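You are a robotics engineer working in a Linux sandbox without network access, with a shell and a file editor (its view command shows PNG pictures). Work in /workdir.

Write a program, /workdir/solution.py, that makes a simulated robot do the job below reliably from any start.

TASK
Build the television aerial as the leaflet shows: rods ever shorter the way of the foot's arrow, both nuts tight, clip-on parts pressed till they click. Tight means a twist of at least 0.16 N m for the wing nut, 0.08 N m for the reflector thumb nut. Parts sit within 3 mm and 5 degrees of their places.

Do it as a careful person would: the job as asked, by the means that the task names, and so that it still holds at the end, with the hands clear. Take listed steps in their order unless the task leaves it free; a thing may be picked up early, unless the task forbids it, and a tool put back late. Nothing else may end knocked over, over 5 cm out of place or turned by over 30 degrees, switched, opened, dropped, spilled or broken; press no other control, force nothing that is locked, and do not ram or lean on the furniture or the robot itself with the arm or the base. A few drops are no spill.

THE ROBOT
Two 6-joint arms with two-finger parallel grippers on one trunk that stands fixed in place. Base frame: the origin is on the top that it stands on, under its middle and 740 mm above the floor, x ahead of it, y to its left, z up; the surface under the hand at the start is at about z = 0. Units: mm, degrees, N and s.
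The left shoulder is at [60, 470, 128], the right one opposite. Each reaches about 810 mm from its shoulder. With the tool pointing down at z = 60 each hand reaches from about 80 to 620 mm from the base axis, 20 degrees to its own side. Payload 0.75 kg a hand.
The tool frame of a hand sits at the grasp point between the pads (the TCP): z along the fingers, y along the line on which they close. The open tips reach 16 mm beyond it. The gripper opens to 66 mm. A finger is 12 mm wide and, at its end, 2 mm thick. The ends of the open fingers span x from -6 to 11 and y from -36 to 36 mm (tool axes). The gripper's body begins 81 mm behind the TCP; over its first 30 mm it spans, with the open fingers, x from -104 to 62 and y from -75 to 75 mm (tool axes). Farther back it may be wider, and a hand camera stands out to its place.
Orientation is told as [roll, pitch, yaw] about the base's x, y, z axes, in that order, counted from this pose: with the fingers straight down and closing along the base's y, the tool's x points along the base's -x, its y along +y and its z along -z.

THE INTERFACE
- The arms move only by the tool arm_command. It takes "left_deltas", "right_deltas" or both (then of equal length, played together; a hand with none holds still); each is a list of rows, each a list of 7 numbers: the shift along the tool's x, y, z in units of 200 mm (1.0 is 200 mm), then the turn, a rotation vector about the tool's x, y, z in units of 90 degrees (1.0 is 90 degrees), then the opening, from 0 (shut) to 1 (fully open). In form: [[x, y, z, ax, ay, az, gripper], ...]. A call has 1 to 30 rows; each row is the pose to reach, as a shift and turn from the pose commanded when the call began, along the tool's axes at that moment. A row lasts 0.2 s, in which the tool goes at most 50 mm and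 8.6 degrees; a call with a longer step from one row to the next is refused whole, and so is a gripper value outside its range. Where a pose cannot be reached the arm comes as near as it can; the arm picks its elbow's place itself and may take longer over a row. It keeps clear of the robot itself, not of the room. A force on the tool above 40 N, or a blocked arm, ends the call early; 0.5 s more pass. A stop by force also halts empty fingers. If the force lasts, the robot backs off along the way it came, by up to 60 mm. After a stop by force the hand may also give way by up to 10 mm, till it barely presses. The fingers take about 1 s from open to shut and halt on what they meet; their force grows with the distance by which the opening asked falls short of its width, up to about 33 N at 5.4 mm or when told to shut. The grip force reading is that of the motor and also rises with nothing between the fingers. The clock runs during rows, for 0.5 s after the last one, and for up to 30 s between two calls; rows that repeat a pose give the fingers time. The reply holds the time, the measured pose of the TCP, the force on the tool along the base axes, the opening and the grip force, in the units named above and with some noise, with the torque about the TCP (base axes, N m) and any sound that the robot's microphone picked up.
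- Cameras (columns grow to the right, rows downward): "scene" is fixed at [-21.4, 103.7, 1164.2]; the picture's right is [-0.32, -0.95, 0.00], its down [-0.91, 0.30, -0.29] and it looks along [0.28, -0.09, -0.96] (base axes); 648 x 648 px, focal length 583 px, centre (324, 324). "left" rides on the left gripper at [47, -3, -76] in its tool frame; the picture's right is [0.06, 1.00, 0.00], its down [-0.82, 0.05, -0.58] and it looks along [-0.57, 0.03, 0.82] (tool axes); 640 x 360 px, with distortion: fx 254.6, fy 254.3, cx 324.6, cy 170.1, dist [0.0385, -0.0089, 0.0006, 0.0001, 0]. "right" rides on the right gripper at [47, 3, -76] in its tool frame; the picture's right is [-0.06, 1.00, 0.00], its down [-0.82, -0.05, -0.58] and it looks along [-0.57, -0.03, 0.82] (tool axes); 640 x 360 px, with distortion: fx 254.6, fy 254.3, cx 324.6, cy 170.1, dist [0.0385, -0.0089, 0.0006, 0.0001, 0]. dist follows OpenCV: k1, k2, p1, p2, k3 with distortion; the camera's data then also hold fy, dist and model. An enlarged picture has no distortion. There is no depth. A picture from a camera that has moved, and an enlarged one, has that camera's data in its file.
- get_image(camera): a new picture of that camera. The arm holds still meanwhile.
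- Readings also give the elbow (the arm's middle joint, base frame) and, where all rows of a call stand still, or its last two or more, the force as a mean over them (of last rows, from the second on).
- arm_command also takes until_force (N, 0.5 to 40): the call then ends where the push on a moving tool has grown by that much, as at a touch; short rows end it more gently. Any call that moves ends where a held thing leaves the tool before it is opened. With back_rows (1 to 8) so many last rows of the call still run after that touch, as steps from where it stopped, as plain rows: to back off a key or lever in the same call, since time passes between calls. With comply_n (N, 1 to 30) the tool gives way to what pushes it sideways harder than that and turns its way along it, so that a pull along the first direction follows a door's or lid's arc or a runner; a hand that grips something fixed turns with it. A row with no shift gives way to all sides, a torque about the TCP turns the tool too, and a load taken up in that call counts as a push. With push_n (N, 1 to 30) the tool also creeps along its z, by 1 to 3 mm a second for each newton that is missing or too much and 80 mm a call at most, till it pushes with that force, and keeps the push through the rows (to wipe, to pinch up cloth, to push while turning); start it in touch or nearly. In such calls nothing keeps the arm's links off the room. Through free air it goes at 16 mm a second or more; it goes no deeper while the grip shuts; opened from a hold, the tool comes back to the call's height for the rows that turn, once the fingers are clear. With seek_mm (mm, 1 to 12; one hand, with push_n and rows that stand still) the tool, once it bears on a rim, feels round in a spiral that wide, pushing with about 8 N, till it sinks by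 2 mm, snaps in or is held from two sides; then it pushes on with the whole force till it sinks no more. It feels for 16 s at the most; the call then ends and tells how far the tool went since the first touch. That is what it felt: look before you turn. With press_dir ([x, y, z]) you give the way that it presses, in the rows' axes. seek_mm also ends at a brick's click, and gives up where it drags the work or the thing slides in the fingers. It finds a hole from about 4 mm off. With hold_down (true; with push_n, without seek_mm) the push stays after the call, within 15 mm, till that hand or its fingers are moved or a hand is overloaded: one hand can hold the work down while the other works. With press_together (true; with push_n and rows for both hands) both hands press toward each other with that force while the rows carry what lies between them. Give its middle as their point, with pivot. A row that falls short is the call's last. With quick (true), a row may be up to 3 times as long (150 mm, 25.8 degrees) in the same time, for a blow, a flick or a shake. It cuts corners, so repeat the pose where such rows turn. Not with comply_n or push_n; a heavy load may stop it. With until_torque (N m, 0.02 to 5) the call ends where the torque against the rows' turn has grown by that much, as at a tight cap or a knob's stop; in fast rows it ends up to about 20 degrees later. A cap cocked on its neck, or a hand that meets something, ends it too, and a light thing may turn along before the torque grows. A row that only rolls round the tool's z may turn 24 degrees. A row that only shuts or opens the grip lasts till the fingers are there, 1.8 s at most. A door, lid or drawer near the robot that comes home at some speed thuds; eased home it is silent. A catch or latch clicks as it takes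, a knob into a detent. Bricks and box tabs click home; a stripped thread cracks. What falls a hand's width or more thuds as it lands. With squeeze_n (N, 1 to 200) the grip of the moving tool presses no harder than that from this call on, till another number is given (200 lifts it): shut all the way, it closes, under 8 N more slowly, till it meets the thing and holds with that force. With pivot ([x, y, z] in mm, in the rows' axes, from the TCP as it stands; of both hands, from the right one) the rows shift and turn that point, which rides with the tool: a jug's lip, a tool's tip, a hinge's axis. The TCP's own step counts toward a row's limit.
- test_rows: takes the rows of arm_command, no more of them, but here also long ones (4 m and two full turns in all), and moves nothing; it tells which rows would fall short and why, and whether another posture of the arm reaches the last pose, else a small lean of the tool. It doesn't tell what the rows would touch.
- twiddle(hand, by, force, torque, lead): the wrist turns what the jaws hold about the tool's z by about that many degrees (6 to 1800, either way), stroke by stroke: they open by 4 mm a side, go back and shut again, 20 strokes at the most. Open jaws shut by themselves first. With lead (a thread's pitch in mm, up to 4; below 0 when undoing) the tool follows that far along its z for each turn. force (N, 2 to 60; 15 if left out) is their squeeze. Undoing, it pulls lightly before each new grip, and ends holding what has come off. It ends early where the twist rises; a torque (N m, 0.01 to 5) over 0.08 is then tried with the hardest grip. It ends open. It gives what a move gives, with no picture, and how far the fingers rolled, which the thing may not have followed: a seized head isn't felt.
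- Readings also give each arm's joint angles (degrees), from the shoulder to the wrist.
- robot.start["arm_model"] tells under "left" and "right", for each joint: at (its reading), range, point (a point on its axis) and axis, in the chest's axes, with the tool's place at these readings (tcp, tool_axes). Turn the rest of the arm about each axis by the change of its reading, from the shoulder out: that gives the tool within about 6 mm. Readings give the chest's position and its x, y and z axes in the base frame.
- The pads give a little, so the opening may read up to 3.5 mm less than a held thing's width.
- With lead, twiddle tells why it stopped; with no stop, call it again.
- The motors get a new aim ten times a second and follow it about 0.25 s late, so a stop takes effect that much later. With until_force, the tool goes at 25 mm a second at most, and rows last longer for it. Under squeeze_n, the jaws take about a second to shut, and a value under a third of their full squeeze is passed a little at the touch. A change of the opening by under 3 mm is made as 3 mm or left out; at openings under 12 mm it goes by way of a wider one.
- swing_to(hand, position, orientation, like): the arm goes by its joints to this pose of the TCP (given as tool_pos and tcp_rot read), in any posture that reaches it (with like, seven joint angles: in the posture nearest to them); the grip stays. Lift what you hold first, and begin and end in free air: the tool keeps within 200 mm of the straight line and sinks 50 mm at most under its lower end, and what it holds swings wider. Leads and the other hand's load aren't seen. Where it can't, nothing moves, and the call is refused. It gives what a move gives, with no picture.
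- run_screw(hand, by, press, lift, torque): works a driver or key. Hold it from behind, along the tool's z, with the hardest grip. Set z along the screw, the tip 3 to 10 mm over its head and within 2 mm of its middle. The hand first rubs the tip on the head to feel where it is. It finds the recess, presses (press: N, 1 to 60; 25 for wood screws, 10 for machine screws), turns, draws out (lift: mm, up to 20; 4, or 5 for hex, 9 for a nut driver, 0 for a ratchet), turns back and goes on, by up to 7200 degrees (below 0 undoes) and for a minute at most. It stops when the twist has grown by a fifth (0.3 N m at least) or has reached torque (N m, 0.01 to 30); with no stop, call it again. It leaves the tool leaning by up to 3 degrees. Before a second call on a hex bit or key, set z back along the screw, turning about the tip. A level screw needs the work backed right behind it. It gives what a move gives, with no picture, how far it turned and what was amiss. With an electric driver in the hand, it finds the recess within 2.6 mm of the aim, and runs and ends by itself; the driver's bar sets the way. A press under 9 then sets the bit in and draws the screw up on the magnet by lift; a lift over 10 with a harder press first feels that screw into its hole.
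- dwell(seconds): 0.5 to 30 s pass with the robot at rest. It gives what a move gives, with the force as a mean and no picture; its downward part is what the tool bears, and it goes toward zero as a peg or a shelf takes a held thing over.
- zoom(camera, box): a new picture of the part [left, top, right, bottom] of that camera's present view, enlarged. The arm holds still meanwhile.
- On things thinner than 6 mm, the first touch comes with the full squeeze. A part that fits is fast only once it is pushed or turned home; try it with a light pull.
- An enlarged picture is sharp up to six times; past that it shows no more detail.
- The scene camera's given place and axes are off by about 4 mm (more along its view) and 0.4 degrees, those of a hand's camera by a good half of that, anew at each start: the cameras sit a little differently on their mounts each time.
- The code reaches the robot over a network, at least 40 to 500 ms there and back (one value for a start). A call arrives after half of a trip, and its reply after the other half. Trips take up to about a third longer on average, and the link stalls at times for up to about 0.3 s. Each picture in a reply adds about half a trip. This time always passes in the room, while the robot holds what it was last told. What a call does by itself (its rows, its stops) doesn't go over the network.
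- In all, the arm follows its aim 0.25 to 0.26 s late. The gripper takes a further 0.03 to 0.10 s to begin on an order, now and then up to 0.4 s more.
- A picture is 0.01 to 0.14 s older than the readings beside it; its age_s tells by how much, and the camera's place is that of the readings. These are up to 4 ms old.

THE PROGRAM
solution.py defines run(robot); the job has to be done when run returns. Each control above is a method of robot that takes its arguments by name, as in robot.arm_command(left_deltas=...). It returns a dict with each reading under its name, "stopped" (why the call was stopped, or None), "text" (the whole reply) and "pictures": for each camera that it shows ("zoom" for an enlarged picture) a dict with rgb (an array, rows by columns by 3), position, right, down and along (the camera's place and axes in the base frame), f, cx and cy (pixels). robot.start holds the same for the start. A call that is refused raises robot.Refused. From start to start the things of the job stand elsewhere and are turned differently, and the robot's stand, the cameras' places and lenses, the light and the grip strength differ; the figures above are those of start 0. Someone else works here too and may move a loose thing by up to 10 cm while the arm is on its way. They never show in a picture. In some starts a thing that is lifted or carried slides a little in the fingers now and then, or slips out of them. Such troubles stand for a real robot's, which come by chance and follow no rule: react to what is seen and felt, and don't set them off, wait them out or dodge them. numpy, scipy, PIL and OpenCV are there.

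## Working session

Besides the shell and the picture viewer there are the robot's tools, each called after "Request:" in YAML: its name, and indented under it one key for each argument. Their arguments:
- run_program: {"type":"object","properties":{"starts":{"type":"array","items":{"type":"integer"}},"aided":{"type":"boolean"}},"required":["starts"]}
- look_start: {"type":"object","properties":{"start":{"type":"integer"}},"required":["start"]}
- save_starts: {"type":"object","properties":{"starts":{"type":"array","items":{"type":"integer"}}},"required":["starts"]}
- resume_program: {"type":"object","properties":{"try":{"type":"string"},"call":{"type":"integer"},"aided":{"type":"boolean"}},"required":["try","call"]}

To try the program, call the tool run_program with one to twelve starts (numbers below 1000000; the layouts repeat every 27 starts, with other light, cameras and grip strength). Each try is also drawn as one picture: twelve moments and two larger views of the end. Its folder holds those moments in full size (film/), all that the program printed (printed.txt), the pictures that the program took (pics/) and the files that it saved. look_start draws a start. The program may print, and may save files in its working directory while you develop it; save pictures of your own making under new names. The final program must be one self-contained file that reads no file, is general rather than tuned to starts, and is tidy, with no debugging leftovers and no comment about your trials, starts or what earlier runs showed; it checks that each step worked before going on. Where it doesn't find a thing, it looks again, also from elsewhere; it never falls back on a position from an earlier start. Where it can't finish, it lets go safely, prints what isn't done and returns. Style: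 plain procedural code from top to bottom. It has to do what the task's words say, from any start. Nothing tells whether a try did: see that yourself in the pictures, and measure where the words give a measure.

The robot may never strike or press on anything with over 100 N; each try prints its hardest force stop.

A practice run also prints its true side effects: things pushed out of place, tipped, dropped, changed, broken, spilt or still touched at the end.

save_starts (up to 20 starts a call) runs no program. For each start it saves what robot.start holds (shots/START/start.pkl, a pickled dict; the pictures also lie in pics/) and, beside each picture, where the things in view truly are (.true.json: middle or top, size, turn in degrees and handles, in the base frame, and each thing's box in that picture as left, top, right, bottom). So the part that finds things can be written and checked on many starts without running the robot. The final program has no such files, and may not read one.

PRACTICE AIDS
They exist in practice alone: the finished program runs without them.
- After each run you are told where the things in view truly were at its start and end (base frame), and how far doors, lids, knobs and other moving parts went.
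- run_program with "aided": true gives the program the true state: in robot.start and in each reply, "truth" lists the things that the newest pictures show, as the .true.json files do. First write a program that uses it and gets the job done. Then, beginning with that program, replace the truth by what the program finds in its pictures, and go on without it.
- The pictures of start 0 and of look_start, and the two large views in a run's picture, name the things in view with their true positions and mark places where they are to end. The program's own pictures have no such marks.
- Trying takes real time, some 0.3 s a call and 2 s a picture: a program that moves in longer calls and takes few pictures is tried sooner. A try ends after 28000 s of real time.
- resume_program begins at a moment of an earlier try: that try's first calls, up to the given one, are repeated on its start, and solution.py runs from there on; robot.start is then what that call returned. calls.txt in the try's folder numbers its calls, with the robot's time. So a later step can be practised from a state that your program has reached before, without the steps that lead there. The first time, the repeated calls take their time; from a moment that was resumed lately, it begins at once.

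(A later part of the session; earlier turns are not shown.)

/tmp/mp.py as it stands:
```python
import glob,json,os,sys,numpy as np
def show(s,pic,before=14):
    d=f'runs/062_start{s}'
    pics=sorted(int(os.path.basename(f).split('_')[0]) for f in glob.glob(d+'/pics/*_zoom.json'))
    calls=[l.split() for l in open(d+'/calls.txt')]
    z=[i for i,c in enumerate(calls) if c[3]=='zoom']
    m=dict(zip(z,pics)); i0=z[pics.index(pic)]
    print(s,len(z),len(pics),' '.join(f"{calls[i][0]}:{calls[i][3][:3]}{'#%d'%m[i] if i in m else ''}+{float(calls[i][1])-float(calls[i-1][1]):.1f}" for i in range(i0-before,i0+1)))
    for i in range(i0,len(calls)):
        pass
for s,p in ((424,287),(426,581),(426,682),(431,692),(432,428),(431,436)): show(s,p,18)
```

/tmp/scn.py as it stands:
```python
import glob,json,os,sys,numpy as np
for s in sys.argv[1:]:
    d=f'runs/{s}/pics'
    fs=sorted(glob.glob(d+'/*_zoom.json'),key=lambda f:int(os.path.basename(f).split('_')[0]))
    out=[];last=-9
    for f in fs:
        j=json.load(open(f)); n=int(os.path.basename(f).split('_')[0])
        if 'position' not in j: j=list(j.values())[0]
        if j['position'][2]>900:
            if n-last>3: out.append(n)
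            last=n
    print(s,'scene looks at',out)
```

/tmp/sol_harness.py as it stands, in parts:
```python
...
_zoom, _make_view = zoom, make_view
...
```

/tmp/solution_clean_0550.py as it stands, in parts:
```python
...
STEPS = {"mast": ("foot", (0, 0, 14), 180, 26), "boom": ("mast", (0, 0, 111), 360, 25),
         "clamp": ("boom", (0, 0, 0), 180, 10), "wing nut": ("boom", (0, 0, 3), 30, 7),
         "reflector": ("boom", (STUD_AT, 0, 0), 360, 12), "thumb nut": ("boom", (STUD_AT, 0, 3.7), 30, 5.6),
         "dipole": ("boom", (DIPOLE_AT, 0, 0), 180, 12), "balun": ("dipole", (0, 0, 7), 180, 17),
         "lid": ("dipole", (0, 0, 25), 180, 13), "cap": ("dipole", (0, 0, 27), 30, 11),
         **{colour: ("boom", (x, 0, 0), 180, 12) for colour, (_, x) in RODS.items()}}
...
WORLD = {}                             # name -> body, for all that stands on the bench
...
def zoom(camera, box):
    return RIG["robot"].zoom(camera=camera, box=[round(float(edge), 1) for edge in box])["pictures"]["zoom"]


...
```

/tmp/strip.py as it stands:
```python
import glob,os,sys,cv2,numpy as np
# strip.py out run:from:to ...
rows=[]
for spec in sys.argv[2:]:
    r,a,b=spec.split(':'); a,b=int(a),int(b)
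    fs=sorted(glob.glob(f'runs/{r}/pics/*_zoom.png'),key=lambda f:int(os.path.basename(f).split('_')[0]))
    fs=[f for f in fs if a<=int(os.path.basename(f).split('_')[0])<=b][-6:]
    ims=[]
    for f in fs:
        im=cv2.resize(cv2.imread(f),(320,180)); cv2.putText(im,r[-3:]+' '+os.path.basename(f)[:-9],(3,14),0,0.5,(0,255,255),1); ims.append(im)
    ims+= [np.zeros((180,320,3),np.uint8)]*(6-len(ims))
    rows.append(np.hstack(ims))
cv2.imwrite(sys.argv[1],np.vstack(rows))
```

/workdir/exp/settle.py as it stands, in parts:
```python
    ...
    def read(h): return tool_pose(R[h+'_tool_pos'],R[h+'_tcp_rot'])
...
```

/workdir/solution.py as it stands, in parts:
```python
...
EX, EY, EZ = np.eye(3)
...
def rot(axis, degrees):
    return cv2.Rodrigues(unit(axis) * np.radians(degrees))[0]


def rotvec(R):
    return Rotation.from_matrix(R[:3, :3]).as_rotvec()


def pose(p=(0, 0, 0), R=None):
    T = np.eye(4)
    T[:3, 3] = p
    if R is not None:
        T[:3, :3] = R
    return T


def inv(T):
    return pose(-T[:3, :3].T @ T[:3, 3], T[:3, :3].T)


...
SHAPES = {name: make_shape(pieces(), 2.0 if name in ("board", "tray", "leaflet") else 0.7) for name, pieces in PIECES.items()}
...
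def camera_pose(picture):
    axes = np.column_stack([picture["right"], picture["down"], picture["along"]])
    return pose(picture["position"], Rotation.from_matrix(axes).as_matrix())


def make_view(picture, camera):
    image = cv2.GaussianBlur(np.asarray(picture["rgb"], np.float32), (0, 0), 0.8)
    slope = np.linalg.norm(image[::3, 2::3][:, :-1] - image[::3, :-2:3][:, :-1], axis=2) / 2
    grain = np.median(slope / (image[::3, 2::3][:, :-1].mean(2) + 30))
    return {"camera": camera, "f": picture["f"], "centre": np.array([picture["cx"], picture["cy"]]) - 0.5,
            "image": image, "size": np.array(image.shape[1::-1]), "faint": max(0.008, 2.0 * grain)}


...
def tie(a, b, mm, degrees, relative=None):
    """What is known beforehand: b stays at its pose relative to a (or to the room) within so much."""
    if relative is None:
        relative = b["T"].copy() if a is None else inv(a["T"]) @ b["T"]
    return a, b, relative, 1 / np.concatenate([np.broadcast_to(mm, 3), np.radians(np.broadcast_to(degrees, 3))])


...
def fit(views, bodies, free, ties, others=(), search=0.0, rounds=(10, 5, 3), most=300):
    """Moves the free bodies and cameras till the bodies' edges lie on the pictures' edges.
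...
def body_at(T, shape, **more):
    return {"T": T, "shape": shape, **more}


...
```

View /tmp/balun_check.png

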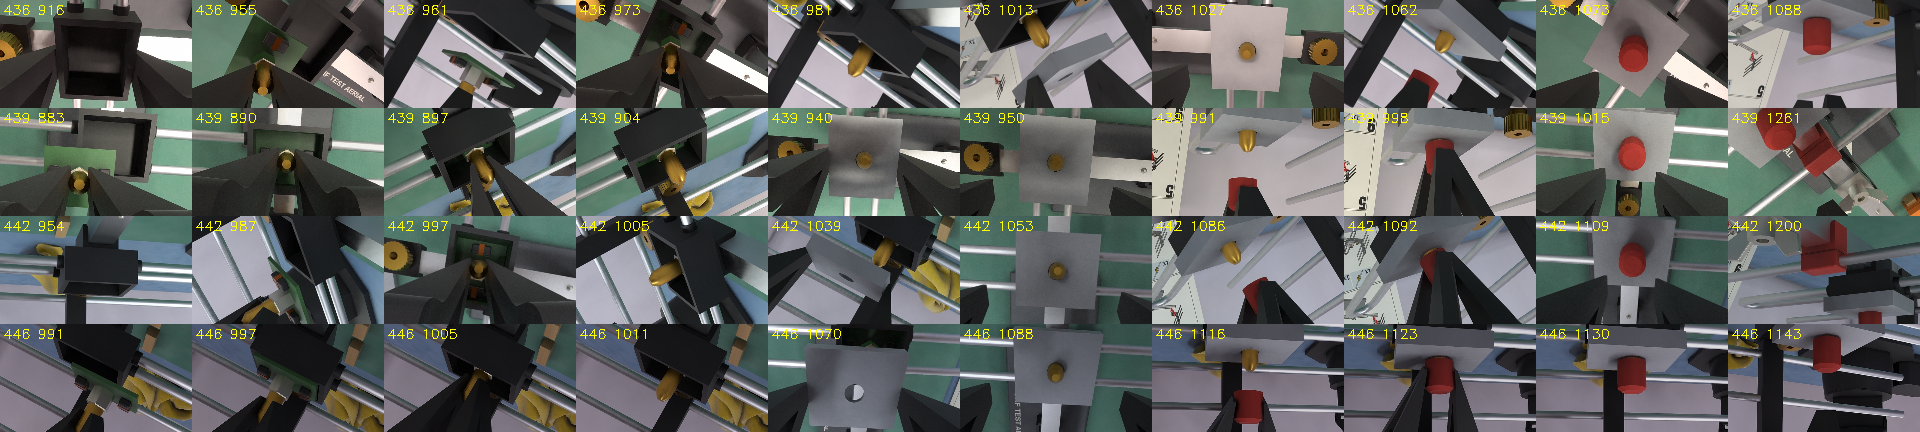

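View /tmp/end441.png

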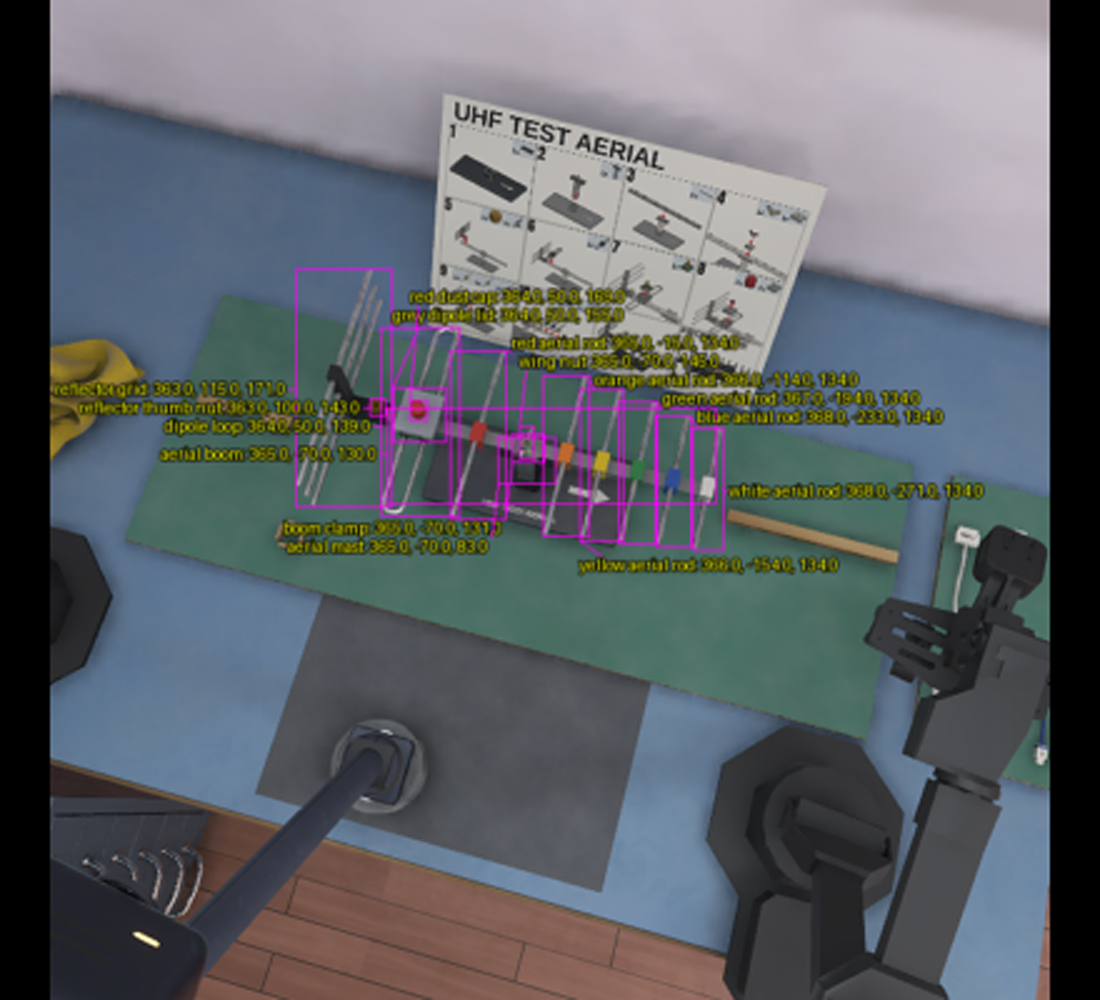

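```bash
cd /workdir && cat > /tmp/footyaw.py <<'E'
import sys,glob,json,os,numpy as np,cv2
sys.path.insert(0,'/workdir')
import solution as S
from solution import *
def cam(j): return {"T":camera_pose(j)}
def load(f):
    j=json.load(open(f[:-4]+'.json'))
    if 'position' not in j: j=list(j.values())[0]
    j['rgb']=cv2.imread(f)[...,::-1]; return j
for run,y0 in [a.split(':') for a in sys.argv[1:]]:
    y0=float(y0); d=f'runs/{run}'
    j=load(f'{d}/pics/000_scene.png')
    fr=sorted(glob.glob(d+'/film/*.png'))
    out=[]
    foot0=pose((365,y0,8),rot(EZ,-90))
    c=cam(j)
    board=body_at(pose((350,y0-10,0),rot(EZ,-90)),SHAPES['board'])
    res=[]
    for f in fr[1:3]+fr[-1:]:
        im=cv2.imread(f)[...,::-1]; k=im.shape[0]/648
        up=3/k
        im=cv2.resize(im,None,fx=up,fy=up,interpolation=cv2.INTER_CUBIC)
        v=make_view(dict(rgb=im,f=j['f']*3,cx=j['cx']*3,cy=j['cy']*3),c)
        b=body_at(foot0,SHAPES['foot'])
        fit([v],[b],[b],[tie(None,b,(20,20,0.02),(0.02,0.02,4))],search=15,rounds=(9,6,4,4),most=900)
        res.append(f"{os.path.basename(f)} k{k:.1f} yaw {np.degrees(rotvec(inv(foot0)@b['T'])[2]):+.2f} at {b['T'][:2,3].round(1)} m{b['matched']:.2f}")
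    print(run,' | '.join(res))
E
python /tmp/footyaw.py 063_start441:-70 063_start442:30 063_start439:-70 062_start425:130 062_start428:30 063_start434:30 063_start437:-70; rm -rf __pycache__
```

```text
063_start441 01_62s.png k0.6 yaw -0.16 at [376.2 -72.9] m0.16 | 02_124s.png k0.6 yaw -1.73 at [373.5 -66.3] m0.18 | 11_2318s.png k0.6 yaw -1.01 at [372.3 -58.2] m0.12
063_start442 01_68s.png k0.6 yaw -0.89 at [369.6  38.4] m0.21 | 02_139s.png k0.6 yaw -1.00 at [370.2  38.4] m0.22 | 11_2677s.png k0.6 yaw +0.96 at [382.2  41.5] m0.13
063_start439 01_63s.png k0.6 yaw -0.26 at [377.5 -88.6] m0.21 | 02_121s.png k0.6 yaw +0.13 at [368.9 -89.4] m0.21 | 11_2389s.png k0.6 yaw -0.04 at [371.7 -69.2] m0.15
062_start425 01_55s.png k0.6 yaw -0.33 at [362.8 128.2] m0.16 | 02_117s.png k0.6 yaw +0.01 at [360.4 121.2] m0.20 | 11_2708s.png k0.6 yaw -0.57 at [363.6 130.2] m0.09
062_start428 01_54s.png k0.6 yaw -0.67 at [363.4  27.9] m0.15 | 02_126s.png k0.6 yaw +0.04 at [363.7  29.7] m0.14 | 11_2342s.png k0.6 yaw -1.99 at [363.2  29. ] m0.20
063_start434 01_58s.png k0.6 yaw -0.15 at [357.4  14.3] m0.18 | 02_112s.png k0.6 yaw +0.89 at [348.4  15.3] m0.21 | 11_2454s.png k0.6 yaw -0.30 at [369.4  27.8] m0.10
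063_start437 01_68s.png k0.6 yaw -0.43 at [364.6 -70.8] m0.07 | 02_168s.png k0.6 yaw -0.86 at [365.1 -71.3] m0.07 | 11_3107s.png k0.6 yaw -1.32 at [365.6 -71. ] m0.09
```

```bash
cd /workdir && cmp solution.py /tmp/solution_clean_0550.py && tail -2 runs/063_start441/calls.txt && cat > solution.py <<'E'
import numpy as np
def run(robot):
    p = robot.get_image(camera="scene")["pictures"]["scene"]
    R = np.array([p["right"], p["down"], p["along"]])
    for point, half in (((365, -70, 60), 135), ((365, -70, 20), 72), ((365, 60, 130), 54), ((365, -200, 130), 54)):
        v = R @ (np.array(point) - p["position"])
        u, w = p["cx"] + p["f"] * v[0] / v[2], p["cy"] + p["f"] * v[1] / v[2]
        robot.zoom(camera="scene", box=[u - half, w - half, u + half, w + half])
E
```

```text
1358 2314.3 s swing_to
1359 2318.3 s arm_command
```

Request:
resume_program:
  try: "063_start441"
  call: 1359
  aided: false

```text
start 441: the program ran to its end; ended at 2319 s after 5 calls; force stops 0; side effects: none; picture: runs/064_start441/film.png
truly, at the start (base frame, mm): aerial boom middle [205.0, -80.0, 20.0], turned -90.0 degrees; boom clamp middle [193.0, -529.0, 9.0], turned -35.0 degrees; reflector grid middle [360.0, 325.0, 58.0], turned -90.0 degrees; balun board middle [523.0, 182.0, 21.0], turned -139.0 degrees; aerial mast middle [205.0, 271.0, 19.0], turned -65.0 degrees; wing nut middle [256.0, -374.0, 15.0], turned 146.0 degrees; red aerial rod middle [385.0, -430.0, 21.0], turned -90.0 degrees; orange aerial rod middle [385.0, -325.0, 21.0], turned -90.0 degrees; yellow aerial rod middle [429.0, -536.0, 13.0], turned -97.0 degrees; green aerial rod middle [385.0, -395.0, 21.0], turned -90.0 degrees; blue aerial rod middle [385.0, -465.0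, 21.0], turned -90.0 degrees; white aerial rod middle [385.0, -360.0, 21.0], turned -90.0 degrees; reflector thumb nut middle [508.0, -378.0, 15.0], turned -70.0 degrees; dipole loop middle [360.0, 250.0, 26.0], turned -90.0 degrees; grey dipole lid middle [315.0, 185.0, 13.0], turned -90.0 degrees; red dust cap middle [319.0, 396.0, 7.0], turned -180.0 degrees
truly, at the end (base frame, mm): aerial boom middle [365.0, -70.0, 130.0], turned -89.0 degrees; boom clamp middle [365.0, -70.0, 131.0], turned 91.0 degrees; reflector grid middle [363.0, 115.0, 171.0], turned -89.0 degrees; balun board middle [364.0, 50.0, 156.0], turned -90.0 degrees; aerial mast middle [365.0, -70.0, 83.0], turned 91.0 degrees; wing nut middle [365.0, -70.0, 145.0], turned 175.0 degrees; red aerial rod middle [365.0, -15.0, 134.0], turned -90.0 degrees; orange aerial rod middle [366.0, -114.0, 134.0], turned -89.0 degrees; yellow aerial rod middle [366.0, -154.0, 134.0], turned 91.0 degrees; green aerial rod middle [367.0, -194.0, 134.0], turned 90.0 degrees; blue aerial rod middle [368.0, -233.0, 134.0], turned 91.0 degrees; white aerial rod middle [368.0, -271.0, 134.0], turned -89.0 degrees; reflector thumb nut middle [363.0, 100.0, 143.0], turned 78.0 degrees; dipole loop middle [364.0, 50.0, 139.0], turned -89.0 degrees; grey dipole lid middle [364.0, 50.0, 155.0], turned -89.0 degrees; red dust cap middle [364.0, 50.0, 169.0], turned 108.0 degrees
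```

```bash
cd /workdir && cp /tmp/solution_clean_0550.py solution.py && ls runs/064_start441/pics && cat > /tmp/footyaw2.py <<'E'
import sys,glob,json,os,numpy as np,cv2
sys.dont_write_bytecode=True
sys.path.insert(0,'/workdir')
from solution import *
def load(f):
    j=json.load(open(f[:-4]+'.json'))
    if 'position' not in j: j=list(j.values())[0]
    j['rgb']=cv2.imread(f)[...,::-1]; return j
y0=-70; foot0=pose((365,y0,8),rot(EZ,-90))
j0=load('runs/063_start441/pics/000_scene.png'); c={"T":camera_pose(j0)}
def views(fs): return [make_view(j,c) for j in map(load,fs) if j['position'][2]>900]
before=views(sorted(glob.glob('runs/063_start441/pics/0[01]?_zoom.png')))
after=views(sorted(glob.glob('runs/064_start441/pics/*_zoom.png')))
# the camera's pose from the known start places of the foot, boom and the board
b=body_at(foot0,SHAPES['foot']); 
def yaw(T): return np.degrees(rotvec(inv(foot0)@T)[2])
flat=lambda b: tie(None,b,(20,20,0.02),(0.02,0.02,4))
fit(before,[b],[c],[tie(None,c,5,0.5)],search=15,rounds=(9,6,4,3),most=900)
fit(before,[b],[b],[flat(b)],rounds=(4,3),most=900); print('foot before yaw %.2f'%yaw(b['T']),b['T'][:2,3].round(1),'matched %.2f'%b['matched'])
WORLD['foot']=body_at(b['T'],SHAPES['foot'])
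for n in STEPS: WORLD[n]=body_at(WORLD[STEPS[n][0]]['T']@pose(STEPS[n][1]),SHAPES[n])
b=WORLD['foot']
fit(after,[b],[b],[flat(b)],WORLD.values(),rounds=(9,6,4,3),most=1500); print('foot after yaw %.2f'%yaw(b['T']),b['T'][:2,3].round(1),'matched %.2f'%b['matched'])
top=[WORLD[n] for n in STEPS if n not in('mast','wing nut')]; m=WORLD['boom']
fit(after,top,top,[flat(m)]+[tie(m,p,0.05,0.05) for p in top[1:]],WORLD.values(),search=4,rounds=(9,6,4,3),most=900); print('boom after yaw %.2f'%yaw(m['T']),m['T'][:2,3].round(1),'matched %.2f'%m['matched'])
for n in ('white','blue','reflector'): print(n,'in the foot frame, off by',((inv(b['T'])@WORLD[n]['T'])[:2,3]-STEPS[n][1][:2]).round(1))
E
python /tmp/footyaw2.py
```

```text
1428_scene.json
1428_scene.png
1429_zoom.json
1429_zoom.png
1430_zoom.json
1430_zoom.png
1431_zoom.json
1431_zoom.png
1432_zoom.json
1432_zoom.png
foot before yaw -0.01 [365. -70.] matched 0.86
foot after yaw 0.03 [365. -70.] matched 0.81
boom after yaw 0.80 [365.  -70.8] matched 0.95
white in the foot frame, off by [1.1 2.7]
blue in the foot frame, off by [0.9 2.2]
reflector in the foot frame, off by [ 0.7 -2.3]
```

```bash
cd /workdir && python /tmp/scn.py 063_start437 063_start438 063_start445 063_start434 063_start443
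```

```text
063_start437 scene looks at [8, 1022, 1039, 1090, 1217, 1432]
063_start438 scene looks at [8, 1160]
063_start445 scene looks at [6, 74, 1112, 1233, 1245]
063_start434 scene looks at [7, 498, 644]
063_start443 scene looks at [6, 1145]
```

```bash
cd /workdir && python /tmp/strip.py /tmp/s.png 063_start437:1100:1180 063_start437:1150:1216 063_start437:1217:1245 063_start438:1100:1159 063_start445:1050:1111 063_start434:400:497; python - <<'E'
exec(open('/tmp/mp.py').read().split('for s,p in')[0].replace('062_','063_'))
show(437,1217,40)
E
```

```text
437 556 556 1113:zoo#1176+0.1 1114:swi+1.1 1115:arm+2.6 1116:zoo#1179+0.2 1117:swi+1.0 1118:arm+3.2 1119:zoo#1182+0.1 1120:swi+1.3 1121:arm+5.3 1122:swi+1.0 1123:arm+3.6 1124:zoo#1187+0.2 1125:zoo#1188+0.2 1126:zoo#1189+0.2 1127:zoo#1190+0.2 1128:swi+3.0 1129:arm+6.1 1130:swi+0.9 1131:arm+6.5 1132:arm+4.2 1133:zoo#1196+0.1 1134:zoo#1197+0.3 1135:arm+3.1 1136:arm+3.6 1137:arm+2.5 1138:arm+1.7 1139:arm+3.0 1140:tes+0.2 1141:arm+23.6 1142:tes+0.2 1143:arm+29.1 1144:tes+0.2 1145:arm+33.2 1146:arm+1.3 1147:arm+2.0 1148:swi+6.2 1149:arm+6.6 1150:arm+6.7 1151:arm+6.6 1152:arm+1.4 1153:zoo#1217+0.2
```

View /tmp/s.png

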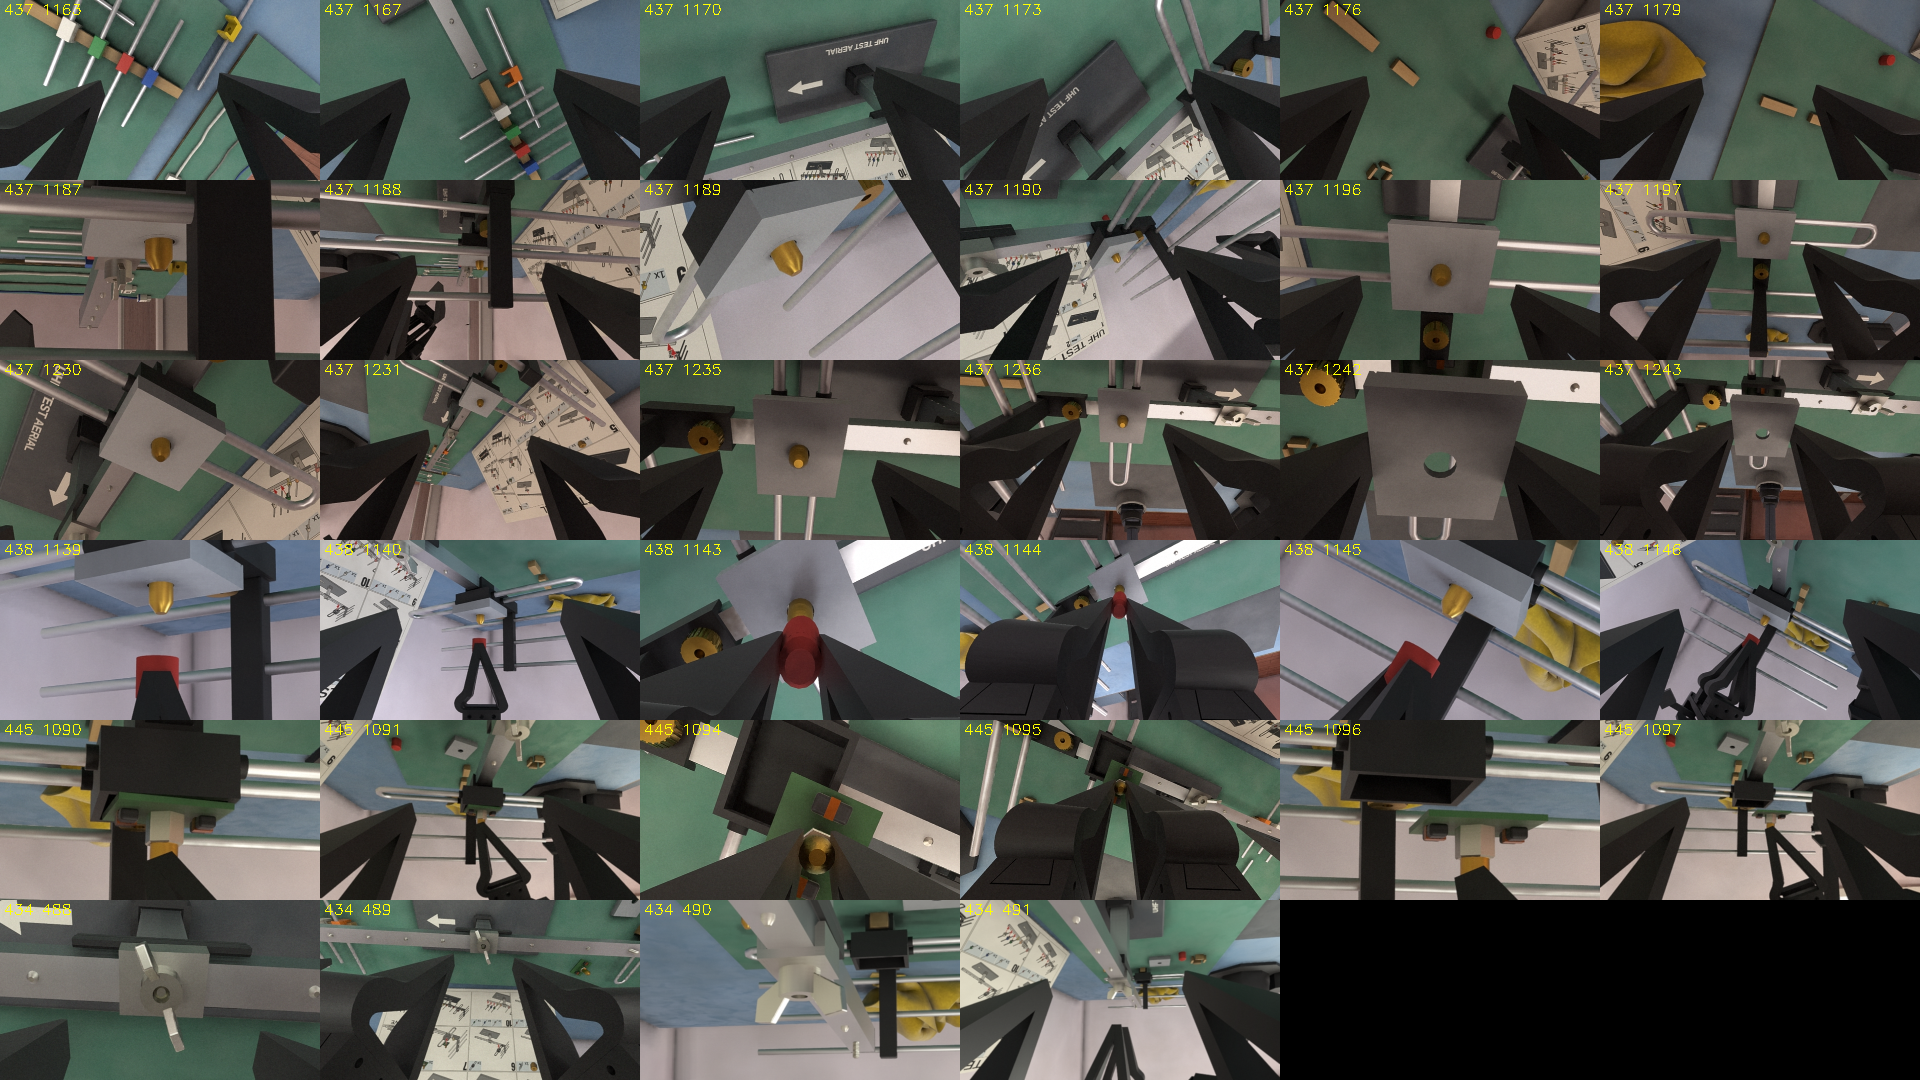

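```bash
cd /workdir && cmp solution.py /tmp/solution_clean_0550.py && echo same && ls resume.txt 2>/dev/null
```

```text
same
```

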